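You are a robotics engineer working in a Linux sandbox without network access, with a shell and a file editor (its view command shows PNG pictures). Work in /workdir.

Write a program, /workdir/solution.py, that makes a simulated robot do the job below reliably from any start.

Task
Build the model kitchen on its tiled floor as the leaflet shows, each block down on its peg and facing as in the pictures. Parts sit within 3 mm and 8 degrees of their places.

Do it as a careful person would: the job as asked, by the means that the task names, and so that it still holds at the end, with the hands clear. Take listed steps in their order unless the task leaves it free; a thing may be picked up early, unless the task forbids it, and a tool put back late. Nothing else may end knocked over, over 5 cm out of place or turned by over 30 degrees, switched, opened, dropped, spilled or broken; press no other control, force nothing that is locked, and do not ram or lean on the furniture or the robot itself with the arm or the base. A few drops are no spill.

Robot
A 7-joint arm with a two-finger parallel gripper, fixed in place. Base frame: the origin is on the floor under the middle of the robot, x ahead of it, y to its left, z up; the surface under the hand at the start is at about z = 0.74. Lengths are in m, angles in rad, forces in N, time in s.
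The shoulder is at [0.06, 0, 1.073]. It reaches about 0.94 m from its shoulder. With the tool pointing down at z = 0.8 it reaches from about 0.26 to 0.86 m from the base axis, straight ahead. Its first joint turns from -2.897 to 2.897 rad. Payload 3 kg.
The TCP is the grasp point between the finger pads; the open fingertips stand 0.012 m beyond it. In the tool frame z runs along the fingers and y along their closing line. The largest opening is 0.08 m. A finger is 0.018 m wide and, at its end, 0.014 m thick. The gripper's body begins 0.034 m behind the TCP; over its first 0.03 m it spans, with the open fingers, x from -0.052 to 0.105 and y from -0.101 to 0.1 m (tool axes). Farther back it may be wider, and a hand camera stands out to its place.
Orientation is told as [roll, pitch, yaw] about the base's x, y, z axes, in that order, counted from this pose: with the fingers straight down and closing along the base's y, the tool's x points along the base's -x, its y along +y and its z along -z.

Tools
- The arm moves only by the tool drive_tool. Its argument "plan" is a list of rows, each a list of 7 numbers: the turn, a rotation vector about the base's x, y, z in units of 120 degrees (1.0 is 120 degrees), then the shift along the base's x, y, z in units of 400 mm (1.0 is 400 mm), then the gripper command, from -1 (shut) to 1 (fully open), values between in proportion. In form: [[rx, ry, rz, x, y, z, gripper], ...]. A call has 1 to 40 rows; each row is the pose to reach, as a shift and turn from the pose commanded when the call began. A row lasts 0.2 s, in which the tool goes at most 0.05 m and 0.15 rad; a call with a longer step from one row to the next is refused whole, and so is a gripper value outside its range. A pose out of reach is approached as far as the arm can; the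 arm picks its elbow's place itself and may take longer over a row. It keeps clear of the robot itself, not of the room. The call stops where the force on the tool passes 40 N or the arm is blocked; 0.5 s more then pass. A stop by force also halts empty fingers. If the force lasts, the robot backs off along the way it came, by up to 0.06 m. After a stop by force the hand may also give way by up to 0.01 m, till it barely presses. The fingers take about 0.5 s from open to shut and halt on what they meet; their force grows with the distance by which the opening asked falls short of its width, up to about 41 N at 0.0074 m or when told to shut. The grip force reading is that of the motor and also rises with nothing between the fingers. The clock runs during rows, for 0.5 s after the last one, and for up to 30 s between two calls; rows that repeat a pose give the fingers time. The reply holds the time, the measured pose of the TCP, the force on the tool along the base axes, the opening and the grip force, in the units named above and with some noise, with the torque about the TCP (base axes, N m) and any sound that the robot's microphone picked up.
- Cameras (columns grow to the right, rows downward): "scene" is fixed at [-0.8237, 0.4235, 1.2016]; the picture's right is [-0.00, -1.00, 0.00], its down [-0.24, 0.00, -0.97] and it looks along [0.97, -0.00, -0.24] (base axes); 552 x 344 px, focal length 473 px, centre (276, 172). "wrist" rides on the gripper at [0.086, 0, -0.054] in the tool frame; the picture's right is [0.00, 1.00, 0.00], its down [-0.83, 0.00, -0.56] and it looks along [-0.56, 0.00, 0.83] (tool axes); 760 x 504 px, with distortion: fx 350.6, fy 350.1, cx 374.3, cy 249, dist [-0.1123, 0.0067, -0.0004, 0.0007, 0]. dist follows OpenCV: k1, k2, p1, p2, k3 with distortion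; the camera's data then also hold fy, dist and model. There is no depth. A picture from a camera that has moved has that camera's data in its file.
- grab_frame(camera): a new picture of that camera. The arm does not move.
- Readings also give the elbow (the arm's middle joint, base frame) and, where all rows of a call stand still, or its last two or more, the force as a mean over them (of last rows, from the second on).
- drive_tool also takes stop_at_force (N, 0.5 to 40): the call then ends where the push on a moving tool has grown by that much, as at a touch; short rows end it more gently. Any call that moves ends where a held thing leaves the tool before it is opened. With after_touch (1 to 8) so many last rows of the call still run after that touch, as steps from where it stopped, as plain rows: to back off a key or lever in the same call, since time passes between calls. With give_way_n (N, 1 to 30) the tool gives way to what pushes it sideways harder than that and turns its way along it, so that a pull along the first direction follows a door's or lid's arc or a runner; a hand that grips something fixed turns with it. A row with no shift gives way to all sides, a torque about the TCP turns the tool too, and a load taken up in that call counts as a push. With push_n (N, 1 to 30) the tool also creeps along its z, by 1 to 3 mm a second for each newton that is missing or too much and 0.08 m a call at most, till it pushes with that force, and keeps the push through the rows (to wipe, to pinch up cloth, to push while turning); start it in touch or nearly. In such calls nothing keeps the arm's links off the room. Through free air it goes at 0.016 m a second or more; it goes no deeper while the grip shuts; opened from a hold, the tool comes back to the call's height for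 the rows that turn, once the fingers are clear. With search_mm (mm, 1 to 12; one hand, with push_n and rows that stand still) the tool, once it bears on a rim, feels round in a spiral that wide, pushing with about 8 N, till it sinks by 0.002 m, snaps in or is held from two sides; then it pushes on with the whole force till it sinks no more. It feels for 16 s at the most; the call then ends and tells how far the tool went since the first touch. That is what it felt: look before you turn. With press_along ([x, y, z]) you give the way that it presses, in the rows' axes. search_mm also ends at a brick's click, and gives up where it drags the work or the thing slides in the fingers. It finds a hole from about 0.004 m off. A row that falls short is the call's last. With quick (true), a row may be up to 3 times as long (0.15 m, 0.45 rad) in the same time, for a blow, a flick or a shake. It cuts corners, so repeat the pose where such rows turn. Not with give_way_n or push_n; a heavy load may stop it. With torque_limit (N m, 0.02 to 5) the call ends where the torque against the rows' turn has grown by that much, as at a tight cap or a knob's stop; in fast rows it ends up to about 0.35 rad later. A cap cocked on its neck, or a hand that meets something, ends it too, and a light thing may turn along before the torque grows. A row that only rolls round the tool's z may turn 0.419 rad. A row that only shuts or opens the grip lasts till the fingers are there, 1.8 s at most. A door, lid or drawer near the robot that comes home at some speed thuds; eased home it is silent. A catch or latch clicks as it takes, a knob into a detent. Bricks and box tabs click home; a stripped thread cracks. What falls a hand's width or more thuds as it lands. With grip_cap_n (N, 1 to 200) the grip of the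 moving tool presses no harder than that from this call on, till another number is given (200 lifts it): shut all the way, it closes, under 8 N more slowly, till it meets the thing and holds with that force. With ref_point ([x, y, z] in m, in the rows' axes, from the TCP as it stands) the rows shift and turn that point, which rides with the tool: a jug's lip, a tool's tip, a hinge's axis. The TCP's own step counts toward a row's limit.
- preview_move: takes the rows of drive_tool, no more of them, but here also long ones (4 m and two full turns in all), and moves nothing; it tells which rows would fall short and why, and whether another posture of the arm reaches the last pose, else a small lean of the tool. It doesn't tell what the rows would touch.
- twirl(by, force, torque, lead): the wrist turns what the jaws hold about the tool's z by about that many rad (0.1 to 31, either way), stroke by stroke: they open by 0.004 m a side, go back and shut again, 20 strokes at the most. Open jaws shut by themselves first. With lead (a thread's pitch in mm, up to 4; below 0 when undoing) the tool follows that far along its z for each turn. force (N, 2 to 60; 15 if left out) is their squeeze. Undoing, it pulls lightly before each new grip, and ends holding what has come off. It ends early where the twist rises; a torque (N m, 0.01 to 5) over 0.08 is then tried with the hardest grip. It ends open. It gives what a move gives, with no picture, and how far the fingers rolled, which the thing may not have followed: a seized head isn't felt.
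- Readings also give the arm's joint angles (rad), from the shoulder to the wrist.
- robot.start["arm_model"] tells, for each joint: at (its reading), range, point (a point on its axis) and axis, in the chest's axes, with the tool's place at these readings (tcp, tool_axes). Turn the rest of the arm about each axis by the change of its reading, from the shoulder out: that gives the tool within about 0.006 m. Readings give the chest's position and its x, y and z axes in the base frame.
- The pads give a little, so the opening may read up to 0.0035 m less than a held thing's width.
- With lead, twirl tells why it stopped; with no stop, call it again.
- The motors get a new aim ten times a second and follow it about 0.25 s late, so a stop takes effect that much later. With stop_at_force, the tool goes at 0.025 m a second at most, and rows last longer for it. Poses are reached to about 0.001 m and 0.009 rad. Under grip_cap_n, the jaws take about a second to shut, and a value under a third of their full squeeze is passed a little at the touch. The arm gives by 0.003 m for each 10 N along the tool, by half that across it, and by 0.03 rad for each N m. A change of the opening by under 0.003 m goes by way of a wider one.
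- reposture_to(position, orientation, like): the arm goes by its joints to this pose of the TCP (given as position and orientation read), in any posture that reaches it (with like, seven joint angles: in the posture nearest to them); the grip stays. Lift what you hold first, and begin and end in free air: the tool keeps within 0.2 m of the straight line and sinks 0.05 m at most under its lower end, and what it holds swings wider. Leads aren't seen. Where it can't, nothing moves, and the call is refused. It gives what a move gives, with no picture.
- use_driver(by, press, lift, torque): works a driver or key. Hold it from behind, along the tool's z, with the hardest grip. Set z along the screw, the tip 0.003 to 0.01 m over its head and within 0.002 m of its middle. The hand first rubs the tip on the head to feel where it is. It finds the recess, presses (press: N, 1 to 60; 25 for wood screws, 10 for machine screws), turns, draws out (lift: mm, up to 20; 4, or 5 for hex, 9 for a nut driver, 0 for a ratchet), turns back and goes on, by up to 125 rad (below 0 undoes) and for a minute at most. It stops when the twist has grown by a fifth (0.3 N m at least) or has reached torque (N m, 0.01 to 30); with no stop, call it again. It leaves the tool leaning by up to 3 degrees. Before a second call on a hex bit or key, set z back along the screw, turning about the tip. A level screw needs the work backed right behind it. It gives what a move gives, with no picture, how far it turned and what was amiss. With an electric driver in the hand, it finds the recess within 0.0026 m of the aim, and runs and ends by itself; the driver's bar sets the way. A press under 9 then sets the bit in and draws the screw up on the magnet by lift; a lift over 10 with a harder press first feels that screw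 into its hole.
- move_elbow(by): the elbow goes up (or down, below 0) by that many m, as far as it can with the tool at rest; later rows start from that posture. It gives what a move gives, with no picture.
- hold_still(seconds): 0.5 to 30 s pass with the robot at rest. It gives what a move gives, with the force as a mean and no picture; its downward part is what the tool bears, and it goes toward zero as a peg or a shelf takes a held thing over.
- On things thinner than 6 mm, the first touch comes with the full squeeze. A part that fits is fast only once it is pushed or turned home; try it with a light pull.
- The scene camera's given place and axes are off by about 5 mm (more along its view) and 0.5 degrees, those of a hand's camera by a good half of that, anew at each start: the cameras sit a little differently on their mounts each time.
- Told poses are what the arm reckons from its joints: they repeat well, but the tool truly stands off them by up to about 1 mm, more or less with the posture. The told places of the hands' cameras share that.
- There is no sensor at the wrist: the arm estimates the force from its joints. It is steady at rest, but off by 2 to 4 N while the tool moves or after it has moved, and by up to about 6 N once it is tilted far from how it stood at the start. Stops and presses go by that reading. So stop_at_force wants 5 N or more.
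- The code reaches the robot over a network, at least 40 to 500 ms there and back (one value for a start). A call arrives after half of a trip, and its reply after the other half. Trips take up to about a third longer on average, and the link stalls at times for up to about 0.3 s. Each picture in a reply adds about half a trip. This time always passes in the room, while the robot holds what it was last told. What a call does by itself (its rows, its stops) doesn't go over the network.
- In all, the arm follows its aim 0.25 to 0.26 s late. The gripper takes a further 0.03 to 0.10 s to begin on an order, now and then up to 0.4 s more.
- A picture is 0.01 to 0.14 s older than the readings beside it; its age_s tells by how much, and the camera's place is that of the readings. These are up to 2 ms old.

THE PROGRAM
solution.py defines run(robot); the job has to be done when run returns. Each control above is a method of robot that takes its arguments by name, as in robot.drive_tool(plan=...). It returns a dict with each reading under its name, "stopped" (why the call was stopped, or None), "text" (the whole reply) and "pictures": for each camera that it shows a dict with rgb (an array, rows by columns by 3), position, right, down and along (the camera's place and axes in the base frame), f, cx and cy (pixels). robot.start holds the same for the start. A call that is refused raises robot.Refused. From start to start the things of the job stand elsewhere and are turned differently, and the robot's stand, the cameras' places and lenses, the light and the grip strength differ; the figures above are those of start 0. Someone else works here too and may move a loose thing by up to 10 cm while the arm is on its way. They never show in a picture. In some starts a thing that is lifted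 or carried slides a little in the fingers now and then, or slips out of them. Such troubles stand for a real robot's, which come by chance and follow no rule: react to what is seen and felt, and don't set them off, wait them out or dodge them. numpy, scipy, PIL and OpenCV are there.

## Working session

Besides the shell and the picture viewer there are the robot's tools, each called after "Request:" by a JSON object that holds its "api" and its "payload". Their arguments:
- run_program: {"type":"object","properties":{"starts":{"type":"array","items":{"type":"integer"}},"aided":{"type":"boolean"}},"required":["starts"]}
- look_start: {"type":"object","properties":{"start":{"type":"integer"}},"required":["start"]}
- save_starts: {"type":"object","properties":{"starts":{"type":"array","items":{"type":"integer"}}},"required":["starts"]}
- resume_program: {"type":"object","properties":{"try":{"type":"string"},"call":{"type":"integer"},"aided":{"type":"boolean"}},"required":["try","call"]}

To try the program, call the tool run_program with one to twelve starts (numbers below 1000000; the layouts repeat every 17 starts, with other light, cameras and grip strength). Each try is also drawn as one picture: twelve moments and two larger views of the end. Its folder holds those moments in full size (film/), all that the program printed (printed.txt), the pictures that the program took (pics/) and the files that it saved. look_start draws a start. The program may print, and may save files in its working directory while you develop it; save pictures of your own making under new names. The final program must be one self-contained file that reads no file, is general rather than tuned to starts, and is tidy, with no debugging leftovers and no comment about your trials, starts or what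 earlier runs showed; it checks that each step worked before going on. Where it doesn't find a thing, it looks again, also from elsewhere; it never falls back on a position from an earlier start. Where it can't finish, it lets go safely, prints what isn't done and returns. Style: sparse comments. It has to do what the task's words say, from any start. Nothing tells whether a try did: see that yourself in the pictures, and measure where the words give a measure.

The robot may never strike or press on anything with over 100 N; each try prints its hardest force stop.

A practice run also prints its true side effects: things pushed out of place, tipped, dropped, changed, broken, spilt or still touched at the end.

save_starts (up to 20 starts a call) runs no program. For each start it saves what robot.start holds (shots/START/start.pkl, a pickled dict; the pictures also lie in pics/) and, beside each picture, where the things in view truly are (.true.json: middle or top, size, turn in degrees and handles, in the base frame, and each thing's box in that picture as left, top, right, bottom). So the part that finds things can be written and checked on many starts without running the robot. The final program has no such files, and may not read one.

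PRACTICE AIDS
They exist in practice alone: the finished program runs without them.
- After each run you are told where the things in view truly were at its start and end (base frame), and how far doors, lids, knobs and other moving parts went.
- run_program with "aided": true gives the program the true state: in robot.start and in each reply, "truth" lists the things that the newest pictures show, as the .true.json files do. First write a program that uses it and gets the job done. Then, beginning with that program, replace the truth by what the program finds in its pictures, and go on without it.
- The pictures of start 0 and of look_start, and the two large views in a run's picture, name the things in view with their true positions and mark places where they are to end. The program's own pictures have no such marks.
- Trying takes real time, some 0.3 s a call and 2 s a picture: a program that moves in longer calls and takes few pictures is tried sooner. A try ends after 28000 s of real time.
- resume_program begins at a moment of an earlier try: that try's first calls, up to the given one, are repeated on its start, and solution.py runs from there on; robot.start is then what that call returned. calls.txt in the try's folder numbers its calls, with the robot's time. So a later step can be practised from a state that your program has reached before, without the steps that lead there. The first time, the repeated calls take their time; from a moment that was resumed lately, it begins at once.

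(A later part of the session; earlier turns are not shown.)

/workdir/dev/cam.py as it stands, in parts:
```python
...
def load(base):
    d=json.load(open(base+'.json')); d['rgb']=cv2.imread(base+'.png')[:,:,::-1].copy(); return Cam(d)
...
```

```bash
cd /workdir; cat src/30_find.py; cat src/10_parts.py
```

```text
# ---------------------------------------------------------------- finding blocks

class Part:
    """A block. `ways` lists the turns of its frame that fit its shape, each with its log odds against the present one."""

    def __init__(self, kind, T):
        self.kind, self.T, self.slot = kind, T, None
        self.ways = [(0.0, Q) for Q in pose(kind.turns(0.004))]
        self.views, self.inspected, self.inspections, self.moves, self.skew = [], False, 0, 0, 0.0

    @property
    def rivals(self):
        """The other ways round that are not yet ruled out."""
        return [Q for odds, Q in self.ways if odds > -9 and min(angle_between(Q, same) for same in self.kind.likenesses) > 1]

    @property
    def centre(self):
        return self.T[:3, 3]

    @property
    def boxes(self):
        return self.kind.boxes.moved(self.T)


def solids(parts):
    return join(part.boxes for part in parts)


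def nearest_views(views, point, count):
    """The pictures that show the point from nearest by."""
    showing = [view for view in views if view.shows(view.project(point + 0.006 * CORNERS)).all()]
    return sorted(showing, key=lambda view: np.linalg.norm(view.eye - point))[:count]


def colour_match(tints, colour, upward=1.0):
    """How like a colour the tints are; faces that look sideways are darker and take on the ground's hue."""
    aside = 1 - upward
    spread = np.float32([*(0.03 + 0.1 * np.abs(colour[:2]) + 0.02 * (colour[2] < -0.4) + 0.08 * aside), 0.3 + 0.1 * aside])
    return np.exp(-0.5 * np.square((tints - colour + np.float32([0, 0.05, 0.55]) * aside) / spread).sum(-1))


def face_points(half, axis, sign, steps):
    return np.roll(grid(steps, steps, [sign]).reshape(-1, 3), axis + 1, 1) * half


def resting_turns(kind, tilts):
    """The ways in which a block's body may lie, or lean by these angles."""
    shapes = {tuple(np.abs(R) @ kind.half): R for R in QUARTER_TURNS}
    result = []
    for (half, R), tilt in itertools.product(shapes.items(), tilts):
        if tilt == 0 and half[0] < half[1] or half[2] > 3 * min(half) and kind.half[2] < half[2]:
            continue
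        lean = turn([0, tilt, 0]) @ R
        span = 2 * math.pi if tilt else math.pi / (2 if half[0] == half[1] else 1)
        radius = np.linalg.norm((CORNERS * kind.half @ lean.T)[:, :2], axis=1).max()
        result.append(turn_z(np.linspace(0, span, math.ceil(span / min(0.3, 0.007 / radius)), endpoint=False)) @ lean)
    return np.concatenate(result)


class Search:
    """Looks for blocks in a part of the bench, by the colour of their upper faces and by their edges."""

    CELL = np.array([0.004, 0.004, 0.006])

    def __init__(self, bench, views, low, high):
        self.bench, self.views, self.origin = bench, views, np.r_[low, -0.003]
        self.cells = grid(*(np.arange(*span) for span in zip(self.origin, np.r_[high, 0.175], self.CELL)))
        points = apply(bench.frame, self.cells)
        self.taken = np.stack([share(views, points[:, :, k], [THING]) > 0.5 for k in range(points.shape[2])], 2)
        self.taken &= ndimage.binary_dilation(self.taken[:, :, :4].any(2), iterations=12)[..., None]
        self.taken[self.taken] = ~bench.occluders().contain(points[self.taken])
        self.points = points[self.taken]

    def leave_out(self, parts):
        """Gathers the tints of the taken cells, but for those that known blocks account for."""
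        self.others, self.tints = self.bench.occluders() + solids(parts), []
        for view in self.views:
            uv = view.project(self.points)
            shown = view.lookup(view.free * ~view.silhouette(solids(parts)), uv) > 0
            self.tints.append((np.flatnonzero(shown), view.lookup(view.tints, uv[shown])))

    def colour_volume(self, colour):
        match, seen = np.zeros(len(self.points), np.float32), np.full(len(self.points), 0.8, np.float32)
        for shown, tints in self.tints:
            match[shown] += colour_match(tints, colour)
            seen[shown] += 1
        volume = np.zeros(self.taken.shape, np.float32)
        volume[self.taken] = match / seen
        return volume

    def seeds(self, kind, tilts, count=5000):
        """Poses on the ground whose upper faces have the block's colour, unlike what is round them."""
        bench, size, volume = self.bench, np.array(self.taken.shape), self.colour_volume(kind.colour)
        i, j = np.nonzero(ndimage.maximum_filter(volume.max(2), 5 + int(0.02 * max(tilts) / self.CELL[0])) > 0.25)
        places = apply(bench.frame, self.cells[i, j, 0])
        usable = ~bench.trays.contain(places) & bench.table.grown((0.005, 0.005, 1)).contain(places)
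        i, j, places = i[usable], j[usable], places[usable]
        ground, found = bench.level(places), []

        def match(cells, offsets):
            at = np.clip(np.rint(cells[:, None] + offsets / self.CELL).astype(int), 0, size - 1)
            return volume[at[..., 0], at[..., 1], at[..., 2]].mean(1)

        for R in resting_turns(kind, tilts):
            axis = np.abs(R[2]).argmax()
            face = face_points(1.0, axis, np.sign(R[2, axis]), (-1, 0, 1))
            spread = face * (np.arange(3) != axis)
            height = ground + np.abs(R[2]) @ kind.half
            cells = np.column_stack([i, j, (height - bench.frame[2, 3] - self.origin[2]) / self.CELL[2]])
            inner = match(cells, (face - 0.3 * spread) * kind.half @ R.T)
            good = np.flatnonzero(inner > 0.15)
            score = inner[good] - 0.7 * match(cells[good], (face * kind.half + 0.008 * spread)[spread.any(1)] @ R.T)
            best = np.argsort(-score)[:count // 10]
            found.append((score[best], pose(bench.frame[:3, :3] @ R, np.column_stack([places[good[best], :2], height[good[best]]]))))
        scores, poses = (np.concatenate(column) for column in zip(*found))
        best = np.argsort(-scores)[:count]
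        return poses[best], np.maximum(scores[best], 0.02)

    def candidates(self, kind, tilts, count):
        poses, scores = self.seeds(kind, tilts)
        regions = np.rint(poses[:, :3, 3] / 0.05)
        for region in np.unique(regions, axis=0):
            inside = (regions == region).all(1)
            views = nearest_views(self.views, poses[inside, :3, 3].mean(0), 5)
            scores[inside] = scores[inside] ** 0.3 * rough_score(kind.half, views, poses[inside])
        extents = np.einsum("nij,j,nkj->nik", poses[:, :3, :3], kind.half, poses[:, :3, :3])
        for _ in range(count):
            if not (scores > 0.1).any():
                return
            k = scores.argmax()
            alike = np.abs(extents - extents[k]).max((1, 2)) < 0.1 * kind.half.max()
            scores[alike & (np.linalg.norm(poses[:, :3, 3] - poses[k, :3, 3], axis=1) < 0.012)] = 0
            views = nearest_views(self.views, poses[k, :3, 3], 5)
            spread = 0.004, min(0.15, 0.006 / kind.half.max())
            T = climb(functools.partial(rough_score, kind.half, views), kind.half, poses[k:k + 1], spread, tries=70)[0][0]
            part = Part(kind, fit(kind.plain, T, views, self.others, (5, 3, 2, 2)))
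            rating = rate(part, self.views, self.others)
            scores[kind.body.moved(part.T).contain(poses[:, :3, 3])] *= 0.85 if rating < 0.65 else 0.6
            yield rating, part

    def find(self, kinds, known):
        """Finds as many as it can of the kinds (which may repeat): first the plain cases, then the hard ones."""
        found, kinds = [], list(kinds)
        for tilts, least in (((0,), 0.66), ((0,), 0.6), ((0, 0.3, 0.6, 0.9), 0.5)):
            if kinds:
                self.leave_out(known + found)
            pool = [pair for kind in dict.fromkeys(kinds) for pair in self.candidates(kind, tilts, 8 + 4 * kinds.count(kind))]
            for rating, part in sorted(pool, key=lambda pair: -pair[0] - 2 * pair[1].kind.half.sum()):
                others = self.bench.occluders() + solids(known + found)
                if rating > least - 0.12 and part.kind in kinds and self.rests(part, others) and rate(part, self.views, others) > least:
                    found.append(part)
                    kinds.remove(part.kind)
        return found

    def rests(self, part, others):
        """Whether a block may be where it seems to be: not in the ground or in another one, nor in the air."""
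        corners = part.kind.body.moved(part.T).corners()
        gap = part.kind.body.clearance(part.T[None], others)[0]
        if np.abs(part.T[2, :3]).max() > 0.997:
            grounded = corners[:, 2].min() < self.bench.level(part.centre[None], 0.004)[0] + 0.006
        else:
            grounded = (corners[:, 2] - self.bench.level(corners, 0.008)).min() < 0.007
        return (grounded or gap < 0.002) and gap > -0.005 and (corners[:, 2] - self.bench.level(corners, -0.008)).min() > -0.006


def rate(part, views, others):
    """How well the pictures bear out a block: the share of its edges that is found, less if its colour is wrong."""
    kind, views = part.kind, nearest_views(views, part.centre, 6)
    match = total = 1e-6
    for axis, sign, view in itertools.product(range(3), (-1, 1), views):
        normal = sign * part.T[:3, axis]
        weight = unit(view.eye - part.centre - normal * kind.half[axis]) @ normal / kind.half[axis]
        if weight > 0:
            points = apply(part.T, face_points(kind.half, axis, sign, np.linspace(-0.8, 0.8, 4)))
            uv = view.project(points)
            uv = uv[view.shows(uv) & ~others.hide(view.eye, points)]
            match += weight * colour_match(view.lookup(view.tints, uv), kind.colour, float(normal[2])).sum()
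            total += weight * len(uv)
    edges, amount = agreement(kind.plain, part.T, views, others)
    return edges * min(1.0, amount / len(kind.plain.points) * 1.5) * min(1.0, match / total / 0.35) ** 0.5 + 0.1 * (match / total - 0.5)


def leftovers(bench, views, parts, low, high, size):
    """Spots, best first, where something of about this size stands that no known thing accounts for."""
    cell = 0.003
    points = apply(bench.frame, grid(*(np.arange(a, b, cell) for a, b in zip(low, high)), [0.0])[:, :, 0])
    points[..., 2] = bench.level(points.reshape(-1, 3)).reshape(points.shape[:2]) + 0.011
    known = (solids(parts) + bench.backdrop()).grown(0.003)
    cover = np.array([view.lookup(view.cover * ~view.silhouette(known), view.project(points)) for view in views])
    taken = (cover == THING).sum(0) / ((cover != HIDDEN).sum(0) + 1.0)
    contrast = ndimage.uniform_filter(taken, round(size / cell)) - ndimage.uniform_filter(taken, round(4 * size / cell) + 1)
    peaks = (contrast == ndimage.maximum_filter(contrast, 15)) & (contrast > 0.3)
    spots = points[peaks][np.argsort(-contrast[peaks])]
    return spots[bench.table.grown(UP).contain(spots) & ~known.grown(0.004).contain(spots)] if len(spots) else spots


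def find_small(kind, spot, bench, views, parts):
    """Fits a small block to the silhouettes and edges round a spot. Returns how well it fits, and the block."""
    cell, views, others = 0.00125, nearest_views(views, spot, 7), bench.occluders() + solids(parts)
    origin = spot - (0.06, 0.06, 0.03)
    points = origin + grid(np.arange(96), np.arange(96), np.arange(56)).reshape(-1, 3) * cell
    taken, shown = np.zeros((2, len(points)))
    for view in views:
        cover = view.lookup(view.cover * ~view.silhouette(bench.backdrop() + solids(parts)), view.project(points))
        cover[bench.mat.hide(view.eye, points) & ~bench.mat.contain(points)] = HIDDEN
        taken, shown = taken + (cover == THING), shown + (cover != HIDDEN)
    volume = ndimage.gaussian_filter((taken / (shown + 0.3)).reshape(96, 96, 56) ** 1.5, 0.7)
    samples, weights = kind.probes

    def score(poses):
        at = np.clip(np.rint((apply(poses, samples) - origin) / cell).astype(int), 0, np.array(volume.shape) - 1)
        corners = apply(poses, kind.boxes.corners())
        gap = (corners[..., 2] - bench.level(corners.reshape(-1, 3), -0.002).reshape(len(poses), -1)).min(1)
        return volume[at[..., 0], at[..., 1], at[..., 2]] @ weights - 25 * np.abs(gap) + 0.05 * poses[:, 2, 2]

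    places = spot + grid(*[np.arange(-0.015, 0.016, 0.003)] * 2, [0.0]).reshape(-1, 3)
    seeds = []
    for R in (turn_z(np.arange(6) * math.pi / 12)[:, None] @ QUARTER_TURNS).reshape(-1, 3, 3):
        places[:, 2] = bench.level(places) - (kind.boxes.corners() @ R[2]).min()
        seeds.append(pose(R, places[score(pose(R, places)).argmax()]))
    seeds = np.array(seeds)[np.argsort(-score(np.array(seeds)))]
    seeds = np.concatenate([seeds[seeds[:, 2, 2] > 0.5][:8], seeds[seeds[:, 2, 2] < 0.5][:12]])
    poses, scores = climb(score, kind.half, seeds, (0.002, 0.15), rounds=9, tries=60)
    chosen = np.r_[np.argsort(-scores[:8])[:5], 8 + np.argsort(-scores[8:])[:6]]
    refined = [fit(kind.outline, T, views, others, (6, 4, 3, 2, 2), np.repeat([0.003, 0.15], 3)) for T in poses[chosen]]
    ratings = score(np.array(refined)) + [agreement(kind.outline, T, views, others)[0] for T in refined]
    return ratings.max(), Part(kind, refined[ratings.argmax()])


def refind_small(part, bench, views, parts):
    """A small block's pose by its edges in close pictures, and their agreement."""
    outline, others = part.kind.outline, bench.occluders() + solids(parts)
    guesses = [find_small(part.kind, part.centre, bench, views, parts)[1].T]
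    guesses += [pose(R @ T[:3, :3], T[:3, 3]) for T in (part.T, guesses[0]) for R in turn_z(np.arange(12) * math.pi / 6)]
    fits = [fit(outline, T, views, others, (8, 5, 3, 2, 2), np.repeat([0.003, 0.2], 3)) for T in guesses]
    T = max(fits, key=lambda T: support(outline, T, views, others))
    return T, agreement(outline, T, views, others)[0]


def orient(part, views, others, close):
    """Weighs the ways in which a block may lie against further pictures, and turns its frame the likeliest way."""
    kind, fits, options = part.kind, {}, []
    for odds, Q in part.ways:
        shape = tuple(np.abs(Q[:3, :3]) @ kind.half)
        if shape not in fits:
            T = fit(kind.plain, part.T @ Q, part.views or views[:6], others, (6, 4, 3, 2), SNUG)
            fits[shape] = np.array([T] + [fit(kind.plain, T, [view], others, (3, 2), TIGHT) for view in views]) @ Q.T
        T, *seen = fits[shape] @ Q
        marks = sum(pattern.evidence(S, view, others.grown(0.002)) for pattern in kind.patterns for S, view in zip(seen, views))
        edges = [support(kind.outline, S, [view], others) for S, view in zip(seen[:6], views)]
        odds += 2500 * min(kind.extras.clearance(T[None], others, 0.0)[0] + 0.0015, 0) * close
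        options.append((odds + (marks + 25 * sum(edges) if close else 0.6 * marks + 5 * sum(edges) + 3 * T[2, 2]), Q, T))
    best, turned, part.T = max(options, key=lambda option: option[0])
    part.ways = [(odds - best, turned.T @ Q) for odds, Q, _ in options]


def laid_flat(kind, T, bench):
    """The pose that a block takes if it tips onto its lowest face."""
    axis = np.abs(T[2, :3]).argmax()
    up = T[:3, axis] * np.sign(T[2, axis])
    R = turn(unit(np.cross(up, UP)) * math.acos(min(1.0, up[2]))) @ T[:3, :3]
    foot = T[:3, 3] - up * kind.half[axis]
    return pose(R, (*foot[:2], bench.level(foot[None])[0] + kind.half[axis]))


def refit(part, views, others, bench):
    """Fits a block's pose afresh, flat on the ground unless the pictures say otherwise. Returns it and their agreement."""
    outline, reaches = part.kind.outline, (10, 7, 5, 3, 2)
    free = fit(outline, part.T, views, others, reaches, SNUG)
    flat = fit(outline, laid_flat(part.kind, free, bench), views, others, reaches, SNUG * SLIDING)
    flat = fit(outline, flat, views, others, (2,), TIGHT * (1, 1, 0.3, 0.1, 0.1, 1))
    shares = [agreement(outline, T, views, others)[0] for T in (free, flat)]
    return (flat, shares[1]) if shares[1] > shares[0] - 0.06 else (free, shares[0])


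class Scene:
    """What is known of the bench and the blocks on it. `unknown` is the space in which unseen blocks may stand."""

    def __init__(self):
        self.bench, self.unknown, self.parts, self.slots = None, Boxes(), [], leaflet_steps()

    def place(self, slot):
        return self.bench.floor @ slot.T

    def loose(self):
        return [part for part in self.parts if part.slot is None]

    def built(self):
        return [part for part in self.parts if part.slot is not None]

    def open_slots(self):
        return [slot for slot in self.slots if all(part.slot is not slot for part in self.parts)]

    def missing(self):
        return list((collections.Counter(slot.kind for slot in self.slots) - collections.Counter(part.kind for part in self.parts)).elements())

    def others(self, part=None):
        return solids(other for other in self.parts if other is not part)

    def obstacles(self, without=None):
        return self.unknown + self.others(without) + (self.bench.fixtures() if self.bench else Boxes())

    def occluders(self, without=None):
        return self.bench.occluders() + self.others(without)

    def kitchen(self, before=None):
        """The blocks as they will stand when it is that slot's turn."""
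        return join(slot.kind.boxes.moved(self.place(slot)) for slot in self.slots[:self.slots.index(before) if before else None])


# ---------------------------------------------------------------- the kit and its leaflet (sizes in mm)

PEG_HEIGHT = 5


def block(width, depth, low, high, x=0.0, y=0.0):
    return x - width / 2, x + width / 2, y - depth / 2, y + depth / 2, low, high


def peg(level, x=0.0, y=0.0, width=14, depth=14):
    return block(width, depth, level, level + PEG_HEIGHT, x, y)


ROW, ISLAND_ROW, MIDDLE, ISLAND_MIDDLE = 62.0, -50.0, 20.5, -30.5
FLOOR_PEGS = [(x, ROW) for x in (-118.5, -77.5, -36.5, MIDDLE, 77.5, 118.5)] + [(ISLAND_MIDDLE + x, ISLAND_ROW) for x in (-51, 0, 51)]
FLOOR = Boxes.spanning([block(290, 190, -15, 0)] + [peg(0, x, y) for x, y in FLOOR_PEGS])
TILE_LINES = ([((x, -94, 0), (x, 94, 0), UP, True) for x in range(-120, 121, 40)]
              + [((-144, y, 0), (144, y, 0), UP, True) for y in range(-80, 81, 40)])
BENCH_HEIGHT, MAT_LEVEL, TABLE_LEVEL, TRAY_HEIGHT = 0.74, -0.015, -0.025, 0.06
WORK_MAT = Boxes.spanning(block(900, 320, -10, 0))
LEAFLET = Boxes.spanning(block(420, 3, 0, 300, y=1.5))
```

```bash
cd /workdir; cat dev/logger.py dev/runlib.py dev/ed.py dev/build.sh; grep -n "" runs/014_start3/log.txt | sed -n 1,5p; wc -l runs/014_start*/log.txt
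```

```text
import pickle, time, traceback
class Logged:
    def __init__(self, robot):
        self._r, self._n, self._f, self.pics = robot, 0, open('log.txt', 'w', buffering=1), 0
        self.start, self.Refused, self.t = robot.start, robot.Refused, 0
    def note(self, *a): print('#', *a, file=self._f)
    def __getattr__(self, name):
        def call(**k):
            r = getattr(self._r, name)(**k); self._n += 1; self.t = r.get('t', self.t)
            o = {a: b for a, b in k.items() if a not in ('plan', 'camera')}
            if name == 'grab_frame': self.pics += 1; print(' ', self._n, 'pic', self.pics, file=self._f)
            elif 'position' in r:
                print(' ', self._n, f"t={r['t']:.0f} cpu={time.process_time():.0f} n={len(k.get('plan', ()))}", o or '', r['position'], 'w', r['width'], 'F', r['contact_force'], 'q', *[f'{q:.1f}' for q in r['joint angles']], str(r['stopped'] or '')[:75], str(r.get('sound') or r.get('sounds') or ''), file=self._f)
            return r
        return call
def _fmt(x, B):
    if isinstance(x, Part): return f'<{x.kind.name} {_fmt(x.T, B)} riv{len(x.rivals)}>'
    if isinstance(x, (Slot,)): return 'slot'
    if isinstance(x, Move): return f'Move({x.cost:.1f} {_fmt(x.part, B)} -> {_fmt(x.goal, B)} {"SLOT" if x.slot else "aside"})'
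    if isinstance(x, np.record): return f'grasp(w{x.width*1000:.0f} c{x.contact:.2f}{" P" if x.by_peg else " H" if x.makeshift else ""} at{np.round(x.pose[:3,3]*1000)} z{np.round(x.pose[:3,2],2)} x{np.round(x.pose[:3,0],1)})'
    if isinstance(x, np.ndarray) and x.shape == (4, 4):
        L = inverse(B.scene.bench.floor) @ x if B.scene.bench else x
        return f'({L[0,3]*1000:.1f},{L[1,3]*1000:.1f},{L[2,3]*1000:.1f} y{math.degrees(heading(L)):.1f} t{math.degrees(math.acos(np.clip(L[2,2],-1,1))):.1f})'
    if isinstance(x, tuple): return ' '.join(_fmt(y, B) for y in x)
    if isinstance(x, (float, np.floating)): return f'{x:.4f}'
    if isinstance(x, (View, list, Boxes)): return ''
    return str(x)
_run, _Builder = run, Builder
def run(robot):
    global Builder
    R = Logged(robot); B = _Builder(R); Builder = lambda robot: B; states = []
    if 'RESUME' in globals(): RESUME(B)
    def trace(obj, name, before=False, extra=None, only=None):
        f = getattr(obj, name)
        def g(*a, **k):
            if before: R.note(name, _fmt(a, B))
            try: r = f(*a, **k)
            except (Mishap, Unfinished) as e:
                if not getattr(e, 'told', 0): R.note('!!', name, e); e.told = 1
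                raise
            if not before and (not only or only(r)): R.note(name, _fmt(a, B), '=>', _fmt(r, B), extra(*a) if extra else '')
            return r
        setattr(obj, name, g)
    def state():
        return dict(call=R._n, pic=R.pics, T=B.arm.T, width=B.arm.width, hold=B.hold, held=B.held and B.held.kind.name, floor=B.scene.bench and B.scene.bench.floor,
                    parts=[(p.kind.name, p.T, p.slot and B.scene.slots.index(p.slot), p.ways, p.inspected) for p in B.scene.parts])
    look = B.arm.look
    def look2():
        v = look(); states.append(state()); v.number = R.pics
        d = (v.told @ inverse(B.arm.camera))[:3, 3] - B.arm.T[:3, 3]
        if B.scene.bench and np.abs(d).max() > 0.0005: R.note('creep', np.round(d * 1000, 1))
        return v
    B.arm.look = look2
    def holdinfo(*a):
        D = B.hold @ B.grasp.pose
        return f'share {B.share:.2f} d {np.round((B.hold[:3,3]-inverse(B.grasp.pose)[:3,3])*1000,1)} rot {np.round(np.degrees(turn_vector(D[:3,:3])),1)}'
    for n in ('take', 'put', 'set_down'): trace(B, n, True)
    for n in ('inspect', 'recover', 'check_kitchen'): trace(B.scout, n, True)
    trace(B, 'check_hold', extra=holdinfo); trace(B, 'lower', extra=lambda goal, *a: _fmt(B.arm.T @ B.hold, B)); trace(B, 'travel', only=lambda r: 0)
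    trace(B.scout, 'update', extra=lambda *a: 'missing ' + str([k.name for k in B.scene.missing()]) + '\n# ' + '\n# '.join(_fmt(p, B) for p in B.scene.loose()))
    trace(B.scout, 'track', only=lambda r: 0); trace(B.scout, 'locate', only=lambda r: 0); trace(B.scout, 'misfit'); trace(B.scout, 'watch', only=lambda r: 0); trace(B.arm, 'route', only=lambda r: r is None)
    G = globals()
    for n in ('refit', 'find_small', 'refind_small'):
        def w(f=G[n], n=n):
            def g(*a, **k):
                r = f(*a, **k)
                if not len(B.scene.unknown) or n == 'find_small': R.note('   ', n, _fmt(r, B))
                return r
            return g
        G[n] = w()
    o = G['orient']
    def o2(part, views, others, close):
        o(part, views, others, close)
        if close: R.note('    orient', part.kind.name, np.round(sorted([-x for x, Q in part.ways])[:5], 1))
    G['orient'] = o2
    ag = G['agreement']; last = [None]
    def ag2(*a, **k):
        last[0] = ag(*a, **k); return last[0]
    G['agreement'] = ag2
    trace(B.scout, 'absent', extra=lambda p, *a: f'{last[0][0]:.2f} {last[0][1]/len(p.kind.outline.points):.2f}', only=lambda r: r or last[0][0] < .45 and last[0][1] > 30)
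    loc = B.scout.locate
    def loc2(*a):
        r = loc(*a)
        if last[0][0] < .55: R.note('    locate share', np.round(last[0], 2))
        return r
    B.scout.locate = loc2
    seen = collections.Counter(); back = B.back_off
    def back2():
        import sys
        key = str(sys.exc_info()[1]); seen[key] += 1
        if seen[key] > 4 or R.t > 3500: raise Unfinished('DEV abort')
        back()
    B.back_off = back2
    try: _run(R)
    except Exception:
        R.note(traceback.format_exc()); print(traceback.format_exc()[-900:])
    finally:
        print(f't={R.t:.0f} cpu={time.process_time():.0f} pics={R.pics} open={len(B.scene.open_slots())}')
        b = B.scene.bench
        pickle.dump(dict(states=states, mount=B.arm.mount, camera=B.arm.camera, grey=B.arm.grey, offset=B.arm.offset,
                         bench=b and {k: (v.poses, v.halves) if isinstance(v, Boxes) else v for k, v in vars(b).items()}), open('log.pkl', 'wb'))
exec(open('/workdir/dev/lib.py').read())
KINDS={s.kind.name:s.kind for s in leaflet_steps()}
class Run:
    """pictures and states of a logged run; picture numbers as in log.txt (1-based)"""
    def __init__(s,name):
        s.dir=glob.glob(f'/workdir/runs/{name}')[0]; s.L=pickle.load(open(s.dir+'/log.pkl','rb'))
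        s.files=[f for f in sorted(glob.glob(s.dir+'/pics/*wrist.png'),key=lambda f:int(f.split('/')[-1].split('_')[0]))][1:]
        s.bench=Bench.__new__(Bench)
        for k,v in s.L['bench'].items(): setattr(s.bench,k,Boxes(*v) if isinstance(v,tuple) else v)
        s.states={st['pic']:st for st in s.L['states']}
    def view(s,n):
        return View(load_pic(s.files[n-1]),s.L['mount'],fingers(s.states[n]['width']).moved(inverse(s.L['camera'])),s.L['grey'])
    def scene(s,n):
        sc=Scene(); sc.bench=copy.copy(s.bench); st=s.states[n]
        if st['floor'] is not None: sc.bench.floor=st['floor']
        for name,T,slot,ways,insp in st['parts']:
            p=Part(KINDS[name],T); p.slot=None if slot is None else sc.slots[slot]; p.ways=ways; p.inspected=insp; sc.parts.append(p)
        return sc
    def part(s,sc,name,k=0): return [p for p in sc.parts if p.kind.name==name][k]
    def arm(s,n):
        st=int(s.dir.split('start')[1].split('_')[0])
        class R: start=pickle.load(open(f'/workdir/shots/{st%17}/start.pkl','rb'))
        a=Arm(R); a.camera,a.mount,a.grey,a.T,a.width=s.L['camera'],s.L['mount'],s.L['grey'],s.states[n]['T'],s.states[n]['width']; return a
    def fmt(s,T):
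        L=inverse(s.bench.floor)@T
        return f'({L[0,3]*1000:.1f},{L[1,3]*1000:.1f},{L[2,3]*1000:.1f} y{math.degrees(heading(L)):.1f} t{math.degrees(math.acos(np.clip(L[2,2],-1,1))):.1f})'
def outline_pts(v,kind,T,others=Boxes()): return apply(T,kind.outline.points[kind.outline.visible(v,T,others)[0]])
def cover_zoom(v,p,half,n=300):
    w=copy.copy(v); w.rgb=np.uint8([[0,0,0],[255,255,255],[200,140,60],[0,150,60]])[v.cover]; return zoom(w,p,half,n)
def sub(p,a,b,n=1):
    s=open(p).read(); assert a in s,(p,a); open(p,'w').write(s.replace(a,b) if n==0 else s.replace(a,b,n))
def span(p,a,b=None):
    s=open(p).read(); i=s.index(a); return s[i:s.index(b,i)] if b else s[i:]
def rep(p,a,b,new): sub(p,span(p,a,b),new)
import glob
HEAD,PARTS,VIEW,BENCH,KINDS,FIND,CHAIN,ARM,PLAN,SCOUT,JOB=sorted(glob.glob('/workdir/src/*.py'))
#!/bin/bash
cd /workdir; cat src/*.py $1 > solution.py; python3 -m py_compile solution.py
1:  1 t=2 cpu=1 n=8  [0.5153, -0.0552, 1.1025] w 0.08 F [0.7, -1.0, -0.6] q -0.1 -0.0 -0.1 2.0 0.0 1.6 0.0  
2:  2 pic 1
3:  3 t=10 cpu=1 n=29  [0.4609, 0.1755, 0.977] w 0.08 F [0.4, -1.0, -0.9] q 0.4 -0.2 0.1 2.6 -0.0 0.8 -1.9  
4:  4 pic 2
5:  5 t=16 cpu=1 n=25  [0.3555, 0.2778, 0.9773] w 0.08 F [0.8, -0.6, -1.3] q 0.2 -0.3 0.6 2.6 0.3 0.8 0.9  
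  1002 runs/014_start1/log.txt
   372 runs/014_start10/log.txt
   666 runs/014_start11/log.txt
   946 runs/014_start2/log.txt
   411 runs/014_start3/log.txt
  1487 runs/014_start4/log.txt
  4884 total
```

```bash
cd /workdir; grep -n -E "^\s+(19[5-9]|2[0-3][0-9]) " runs/014_start3/log.txt | cut -c1-190 | head -50; echo; grep -n "!!" runs/014_start3/log.txt runs/014_start10/log.txt
```

```text
343:  195 t=465 cpu=115 n=3 {'stop_at_force': 8} [0.0857, 0.4656, 0.7893] w 0.0351 F [0.1, -0.7, -0.4] q 1.9 0.4 -0.4 2.4 0.5 0.6 0.3  
344:  196 t=466 cpu=115 n=1 {'stop_at_force': 8} [0.0859, 0.4657, 0.7902] w 0.0351 F [-0.9, -0.9, -0.2] q 1.9 0.4 -0.4 2.4 0.5 0.6 0.3  
345:  197 t=467 cpu=115 n=2  [0.0859, 0.4656, 0.7902] w 0.0351 F [-0.6, -0.7, -0.3] q 1.9 0.4 -0.4 2.4 0.5 0.6 0.3  
346:  198 t=468 cpu=115 n=2  [0.0853, 0.4649, 0.7902] w 0.0351 F [-0.2, -0.1, -0.4] q 1.9 0.4 -0.4 2.4 0.5 0.6 0.3  
347:  199 t=470 cpu=115 n=2  [0.0858, 0.4657, 0.789] w 0.0351 F [0.5, -0.6, 0.3] q 1.9 0.4 -0.4 2.4 0.5 0.6 0.3  
348:  200 t=472 cpu=115 n=9 {'stop_at_force': 7} [0.0859, 0.4657, 0.7816] w 0.035 F [-0.8, -1.2, 1.2] q 1.9 0.4 -0.4 2.3 0.6 0.6 0.3 stopped in row 8: the force on the tool changed by as muc
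350:  201 t=474 cpu=115 n=1  [0.0859, 0.4657, 0.7816] w 0.047 F [-1.0, -1.4, 0.8] q 1.9 0.4 -0.4 2.3 0.6 0.6 0.3  
351:  202 t=476 cpu=115 n=6  [0.094, 0.4741, 0.8405] w 0.047 F [-0.1, 0.0, -0.9] q 1.9 0.3 -0.4 2.4 0.4 0.7 0.4  
352:  203 pic 63
356:  204 t=483 cpu=116 n=26  [0.0266, 0.4947, 0.8024] w 0.08 F [-0.6, -1.3, -0.1] q 2.1 0.8 -0.3 1.7 -0.3 1.6 -0.4  
357:  205 pic 64
360:  206 t=485 cpu=116 n=1  [0.0292, 0.4918, 0.8003] w 0.08 F [-0.7, 0.1, 0.4] q 2.1 0.8 -0.3 1.7 -0.3 1.6 -0.4  
361:  207 t=488 cpu=116 n=13 {'stop_at_force': 8} [0.0613, 0.4592, 0.7747] w 0.08 F [0.3, -0.5, -0.8] q 2.1 0.8 -0.3 1.8 -0.3 1.4 -0.4  
362:  208 t=490 cpu=116 n=2 {'stop_at_force': 8} [0.0632, 0.4576, 0.7733] w 0.08 F [-1.0, 0.1, -1.0] q 2.1 0.8 -0.3 1.8 -0.3 1.4 -0.4  
363:  209 t=491 cpu=116 n=1  [0.0632, 0.4583, 0.7733] w 0.0576 F [-0.6, -1.1, 2.8] q 2.1 0.8 -0.3 1.8 -0.3 1.4 -0.4  
364:  210 t=493 cpu=116 n=4  [0.0628, 0.4576, 0.7971] w 0.0576 F [-0.7, -1.3, -0.9] q 2.1 0.8 -0.3 1.9 -0.3 1.5 -0.4  
365:  211 pic 65
368:  212 t=500 cpu=116 n=27  [0.4576, 0.2579, 0.9078] w 0.0576 F [-0.1, 1.9, -0.5] q -0.3 0.2 0.7 2.4 -2.1 -0.1 1.6  
369:  213 pic 66
371:  214 t=502 cpu=116 n=4 {'stop_at_force': 8} [0.458, 0.2582, 0.8986] w 0.0576 F [0.8, 1.9, -1.1] q -0.4 0.3 0.7 2.4 -2.1 -0.1 1.6  
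372:  215 t=503 cpu=116 n=1 {'stop_at_force': 8} [0.4593, 0.2591, 0.8985] w 0.0576 F [-0.2, 2.0, -2.0] q -0.3 0.2 0.6 2.4 -2.0 -0.1 1.5  
373:  216 t=506 cpu=116 n=10 {'stop_at_force': 7} [0.459, 0.2594, 0.8898] w 0.0576 F [0.2, 1.8, 0.5] q -0.4 0.3 0.7 2.4 -2.1 -0.1 1.6 stopped in row 8: the force on the tool changed by as mu
375:  217 t=507 cpu=116 n=1  [0.459, 0.2594, 0.8898] w 0.0696 F [0.7, 1.1, -1.2] q -0.4 0.3 0.7 2.4 -2.1 -0.1 1.6  
376:  218 t=509 cpu=116 n=6  [0.4379, 0.2377, 0.9414] w 0.0696 F [1.1, 1.4, -0.7] q -0.1 0.0 0.4 2.4 -2.2 -0.3 1.8  
377:  219 pic 67
380:  220 t=513 cpu=117 n=31  [0.4279, 0.3299, 0.9435] w 0.0796 F [-0.9, 0.5, -0.4] q 1.0 0.3 -0.4 2.0 -2.8 -0.6 2.0  
381:  221 t=516 cpu=117 n=12  [0.3785, 0.4998, 0.8625] w 0.0796 F [-0.2, 1.7, -0.4] q 1.7 0.8 -1.0 1.9 -1.8 -0.6 2.1  
382:  222 t=518 cpu=117 n=12  [0.3784, 0.4999, 0.8616] w 0.0796 F [-0.1, 1.5, -1.2] q 1.7 0.8 -1.0 1.9 -1.8 -0.6 2.1  
383:  223 t=520 cpu=117 n=16  [0.3778, 0.4998, 0.8609] w 0.0796 F [1.2, 1.7, -0.5] q 1.7 0.8 -1.0 1.9 -1.8 -0.6 2.1  
384:  224 t=521 cpu=117 n=6  [0.3772, 0.5014, 0.8588] w 0.0796 F [0.4, 0.2, -0.9] q 1.7 0.8 -1.0 1.9 -1.8 -0.6 2.1  
385:  225 t=522 cpu=117 n=19  [0.3772, 0.5021, 0.858] w 0.0796 F [1.7, 0.8, -1.4] q 1.7 0.8 -1.0 1.9 -1.8 -0.6 2.1  
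386:  226 t=524 cpu=117 n=24  [0.3791, 0.5095, 0.8574] w 0.0796 F [0.1, 0.5, -1.2] q 1.6 0.8 -0.9 1.8 -2.0 -0.6 2.1  
387:  227 t=525 cpu=117 n=12  [0.3783, 0.5096, 0.8557] w 0.0796 F [1.4, 1.6, -0.6] q 1.6 0.8 -0.9 1.8 -2.0 -0.6 2.1  
389:  228 t=532 cpu=122 n=17  [0.3782, 0.5095, 0.8548] w 0.0616 F [0.9, 0.8, 0.3] q 1.6 0.8 -0.9 1.8 -2.0 -0.6 2.1  
391:  229 t=534 cpu=122 n=7 {'stop_at_force': 8} [0.3777, 0.5082, 0.8706] w 0.0616 F [0.7, 1.3, -1.2] q 1.6 0.8 -0.9 1.8 -2.0 -0.6 2.1  
392:  230 t=536 cpu=122 n=3 {'stop_at_force': 8} [0.3771, 0.5075, 0.8745] w 0.0616 F [1.4, 1.6, -1.9] q 1.6 0.8 -0.9 1.8 -2.0 -0.6 2.1  
394:  231 t=541 cpu=126 n=17  [0.3775, 0.5071, 0.8733] w 0.0616 F [0.7, 1.9, -1.1] q 1.6 0.8 -0.9 1.8 -2.0 -0.6 2.1  
396:  232 t=542 cpu=126 n=7 {'stop_at_force': 8} [0.3775, 0.5053, 0.8897] w 0.0616 F [-0.2, 1.9, -1.4] q 1.7 0.7 -0.9 1.9 -2.0 -0.6 2.1  
397:  233 t=544 cpu=126 n=3 {'stop_at_force': 8} [0.3767, 0.5049, 0.8933] w 0.0616 F [0.7, 1.4, -1.3] q 1.7 0.7 -0.9 1.9 -2.0 -0.6 2.1  
399:  234 t=548 cpu=129 n=17  [0.3774, 0.5048, 0.8919] w 0.0616 F [-0.1, 0.9, -0.9] q 1.7 0.7 -0.9 1.9 -2.0 -0.6 2.1  
401:  235 t=550 cpu=129 n=7 {'stop_at_force': 8} [0.3768, 0.5034, 0.9033] w 0.0616 F [1.2, 1.7, -1.5] q 1.7 0.7 -1.0 1.9 -2.0 -0.6 2.1  
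402:  236 t=551 cpu=129 n=4 {'stop_at_force': 8} [0.3768, 0.5028, 0.9114] w 0.0616 F [1.2, 1.9, -1.6] q 1.7 0.7 -1.0 1.9 -2.0 -0.6 2.1  
404:  237 t=555 cpu=132 n=17  [0.3767, 0.503, 0.909] w 0.0616 F [1.8, 1.5, -0.9] q 1.7 0.7 -1.0 1.9 -2.0 -0.6 2.1  
406:  238 t=557 cpu=132 n=7 {'stop_at_force': 8} [0.3762, 0.5015, 0.9212] w 0.0616 F [0.2, 1.2, -1.3] q 1.7 0.6 -1.0 1.9 -2.0 -0.6 2.1  
407:  239 t=558 cpu=132 n=4 {'stop_at_force': 8} [0.3762, 0.5014, 0.9251] w 0.0616 F [0.5, 1.4, -3.2] q 1.7 0.6 -1.0 1.9 -2.0 -0.6 2.1  

runs/014_start3/log.txt:154:# !! travel the low drawer slipped out of the fingers
runs/014_start3/log.txt:390:# !! travel the arm did not get where it was sent
runs/014_start3/log.txt:395:# !! travel the arm did not get where it was sent
runs/014_start3/log.txt:400:# !! travel the arm did not get where it was sent
runs/014_start3/log.txt:405:# !! travel the arm did not get where it was sent
runs/014_start3/log.txt:410:# !! travel the arm did not get where it was sent
runs/014_start10/log.txt:351:# !! travel the arm did not get where it was sent
runs/014_start10/log.txt:356:# !! travel the arm did not get where it was sent
runs/014_start10/log.txt:361:# !! travel the arm did not get where it was sent
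runs/014_start10/log.txt:366:# !! travel the arm did not get where it was sent
runs/014_start10/log.txt:371:# !! travel the arm did not get where it was sent
```

```bash
cd /workdir; sed -n 325,355p runs/014_start10/log.txt | cut -c1-190; python3 - <<'E'
import pickle,numpy as np
s=pickle.load(open('shots/3/start.pkl','rb'))
print(s['arm_model'])
E
sed -n 352,380p runs/014_start3/log.txt | grep '#' | cut -c1-220
```

```text
# check_hold  =>  share 0.78 d [-0.9  0.7  0.5] rot [-0.1  0.3  0.1]
# put (-36.5,62.0,68.0 y-0.0 t0.0) slot
  192 t=452 cpu=112 n=22  [0.4598, 0.3589, 0.871] w 0.0397 F [0.2, 1.3, 0.9] q 0.5 0.4 0.0 2.2 -1.9 -0.1 -1.5  
  193 pic 60
# creep [-0.2  0.9 -0. ]
# check_hold  =>  share 0.70 d [-0.9  0.7  0.5] rot [-0.1  0.3  0.1]
  194 t=454 cpu=112 n=4 {'stop_at_force': 8} [0.4601, 0.3597, 0.8614] w 0.0397 F [0.3, 2.5, 1.0] q 0.4 0.4 0.2 2.2 -2.0 -0.1 -1.4  
  195 t=456 cpu=112 n=6 {'stop_at_force': 8} [0.4763, 0.3573, 0.8611] w 0.0397 F [0.3, 2.5, 0.2] q 0.4 0.4 0.1 2.2 -1.9 -0.1 -1.4  
  196 t=457 cpu=112 n=2  [0.4764, 0.3578, 0.8615] w 0.0397 F [-0.2, 1.9, 0.3] q 0.5 0.4 0.1 2.2 -1.9 -0.1 -1.5  
  197 t=460 cpu=112 n=10 {'stop_at_force': 7} [0.4764, 0.3575, 0.8517] w 0.0397 F [-0.4, 1.0, 1.8] q 0.4 0.4 0.2 2.2 -2.0 -0.1 -1.4 stopped in row 10: the force on the tool changed by as muc
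# lower (-35.6,61.1,68.6 y0.1 t0.5) => True (-35.5,60.8,67.9 y-0.1 t0.4)
  198 t=461 cpu=112 n=1  [0.4764, 0.3575, 0.8517] w 0.0518 F [-0.8, 1.7, 0.2] q 0.4 0.4 0.2 2.2 -2.0 -0.1 -1.4  
  199 t=463 cpu=112 n=6  [0.4557, 0.3375, 0.9041] w 0.0518 F [0.1, 1.1, -0.3] q 0.9 0.3 -0.5 2.3 -1.9 -0.3 -1.4  
  200 pic 61
# misfit <oven (-35.6,61.1,68.6 y0.1 t0.5) riv0> slot  => (-36.1,60.6,67.9 y-0.3 t0.9) 0.6477 0.0011 
# inspect <coffee machine (-383.4,248.4,10.0 y-139.9 t1.0) riv2>
  201 t=466 cpu=112 n=23  [0.4348, 0.4644, 0.9004] w 0.0797 F [-0.6, 2.1, 0.1] q 0.9 0.6 -0.1 1.6 -2.9 -0.6 0.4  
  202 t=467 cpu=112 n=17  [0.4326, 0.4731, 0.8958] w 0.0797 F [0.3, 1.9, -0.1] q 0.9 0.6 -0.1 1.6 -2.8 -0.6 0.4  
  203 t=468 cpu=112 n=16  [0.4313, 0.4769, 0.8949] w 0.0797 F [0.2, 2.1, -0.1] q 0.9 0.6 -0.1 1.6 -2.8 -0.6 0.4  
  204 t=470 cpu=113 n=28  [0.4241, 0.4981, 0.8887] w 0.0797 F [1.0, 0.5, 1.0] q 1.0 0.7 -0.1 1.5 -2.8 -0.6 0.7  
  205 t=471 cpu=113 n=15  [0.4234, 0.5011, 0.8866] w 0.0797 F [0.5, 0.6, 0.8] q 1.0 0.7 -0.1 1.5 -2.8 -0.6 0.7  
  206 t=472 cpu=113 n=29  [0.4189, 0.5119, 0.8837] w 0.0797 F [0.4, 0.9, -0.4] q 1.0 0.7 -0.2 1.5 -2.9 -0.6 0.9  
  207 t=474 cpu=113 n=28  [0.4172, 0.5165, 0.8819] w 0.0797 F [0.6, 0.9, 0.5] q 1.0 0.7 -0.2 1.5 -2.8 -0.6 1.0  
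  208 t=476 cpu=113 n=23  [0.4022, 0.5624, 0.8703] w 0.0797 F [-0.6, 1.8, 1.8] q 1.2 0.8 -0.3 1.4 -2.8 -0.6 1.5  
# take <coffee machine (-383.4,248.4,10.0 y-139.9 t1.0) riv2> grasp(w40 c1.00 at[ 0. -0. 15.] z[ 0.   -0.26 -0.97] x[ 0.   1.  -0.3])
  209 t=482 cpu=118 n=13  [0.4014, 0.5655, 0.8696] w 0.0618 F [-0.1, 2.3, 0.2] q 1.2 0.8 -0.2 1.3 -2.9 -0.6 1.6  
# !! travel the arm did not get where it was sent
  210 t=484 cpu=118 n=7 {'stop_at_force': 8} [0.4002, 0.5643, 0.8856] w 0.0618 F [-0.3, 1.4, -0.3] q 1.2 0.8 -0.2 1.4 -2.8 -0.6 1.6  
  211 t=485 cpu=118 n=3 {'stop_at_force': 8} [0.4002, 0.5631, 0.893] w 0.0618 F [0.4, 1.3, -0.1] q 1.2 0.8 -0.3 1.4 -2.8 -0.6 1.6  
# take <coffee machine (-383.4,248.4,10.0 y-139.9 t1.0) riv2> grasp(w40 c1.00 at[ 0. -0. 15.] z[ 0.   -0.26 -0.97] x[ 0.   1.  -0.3])
  212 t=491 cpu=122 n=13  [0.3988, 0.5661, 0.8924] w 0.0618 F [-0.2, 1.5, 0.4] q 1.2 0.8 -0.3 1.4 -2.8 -0.6 1.6  
{'at': [-0.05445, -0.26616, -0.06702, 2.5679, -0.02356, 0.83898, -0.10332], 'range': [[-2.86234, 2.86234], [-1.72788, 1.72788], [-2.86234, 2.86234], [0.10472, 3.03687], [-2.86234, 2.86234], [-0.57596, 3.12414], [-3.64774, 2.07694]], 'point': [[0.06, 0.0, 0.0], [0.06, 0.0, 0.0], [-0.023, 0.0045, 0.3049], [0.056, -0.0053, 0.3265], [0.3949, -0.0424, 0.1314], [0.3949, -0.0424, 0.1314], [0.4824, -0.0515, 0.0244]], 'axis': [[0.0, 0.0, 1.0], [0.0544, 0.9985, 0.0], [-0.2626, 0.0143, 0.9648], [0.1188, 0.9928, 0.0176], [0.7402, -0.0767, -0.668], [0.1031, 0.9947, 0.0001], [0.0004, 0.0, -1.0]], 'slides': [False, False, False, False, False, False, False], 'tcp': [0.4825, -0.0515, -0.0756], 'tool_axes': [[-1.0, -0.0001, -0.0004], [-0.0001, 1.0, 0.0], [0.0004, 0.0, -1.0]]}
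#     refit (-389.0,-79.4,-4.1 y90.0 t90.0) 0.9010
#     refit (-389.0,-79.4,-4.1 y90.0 t90.0) 0.9010
# take <hood (-389.0,-79.4,-4.1 y90.0 t90.0) riv0> grasp(w58 c0.57 at[  0. -11.  10.] z[ 0.    0.5  -0.87] x[ 0.  -0.9 -0.5])
#     refit (-388.4,-79.7,-4.2 y90.0 t90.0) 0.8155
#     refit (-388.8,-79.6,-3.7 y89.9 t90.0) 0.8147
# check_hold  =>  share 0.94 d [-1.2  0.1  0.5] rot [ 0.1  1.1 -0. ]
# put (20.5,71.0,114.0 y0.0 t0.0) slot
# check_hold  =>  share 0.96 d [-1.2  0.1  0.5] rot [ 0.1  1.1 -0. ]
# lower (21.2,72.4,114.3 y0.5 t0.7) => True (20.8,72.6,114.5 y0.1 t0.9)
# misfit <hood (21.2,72.4,114.3 y0.5 t0.7) riv0> slot  => (20.6,72.6,114.1 y1.0 t1.2) 0.7660 0.0012 
# inspect <oven (-261.1,237.1,10.2 y-134.8 t0.5) riv2>
```

```bash
cd /workdir; grep -n "!!" runs/014_start11/log.txt; grep -n "larder" runs/014_start11/log.txt | cut -c1-200 | head -40
```

```text
569:# !! put the larder did not go down
586:# !! put the larder did not go down
604:# !! put the larder did not go down
620:# !! put the larder did not go down
630:# !! watch the island unit is no longer where it was
640:# !! watch the tap is no longer where it was
647:# !! travel the arm did not get where it was sent
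662:# !! put the larder did not go down
60:# <larder (70.9,173.2,58.5 y87.0 t0.3) riv0>
69:# <larder (216.1,264.3,45.1 y3.7 t38.9) riv0>
509:# inspect <larder (70.9,173.2,58.5 y87.0 t0.3) riv0>
515:#     orient larder [-0.  35.  38.4 56.2 57.9]
516:# take <larder (70.8,173.1,58.6 y87.1 t0.2) riv0> grasp(w40 c1.00 at[-0.  0. 58.] z[ 0.  0. -1.] x[-1.  0. -0.])
540:# misfit <larder (-118.9,62.4,73.7 y0.1 t0.2) riv0> slot  => (-118.4,62.1,73.1 y0.4 t0.2) 0.7888 0.0006 
541:# inspect <larder (216.1,264.3,45.1 y3.7 t38.9) riv0>
546:#     orient larder [-0.  83.4 86.5 90.  93.4]
547:# take <larder (216.1,264.7,44.8 y3.4 t38.8) riv0> grasp(w40 c0.99 at[  0. -12.  14.] z[ 0.    0.87 -0.5 ] x[ 0.  -0.5 -0.9])
569:# !! put the larder did not go down
586:# !! put the larder did not go down
604:# !! put the larder did not go down
620:# !! put the larder did not go down
662:# !! put the larder did not go down
```

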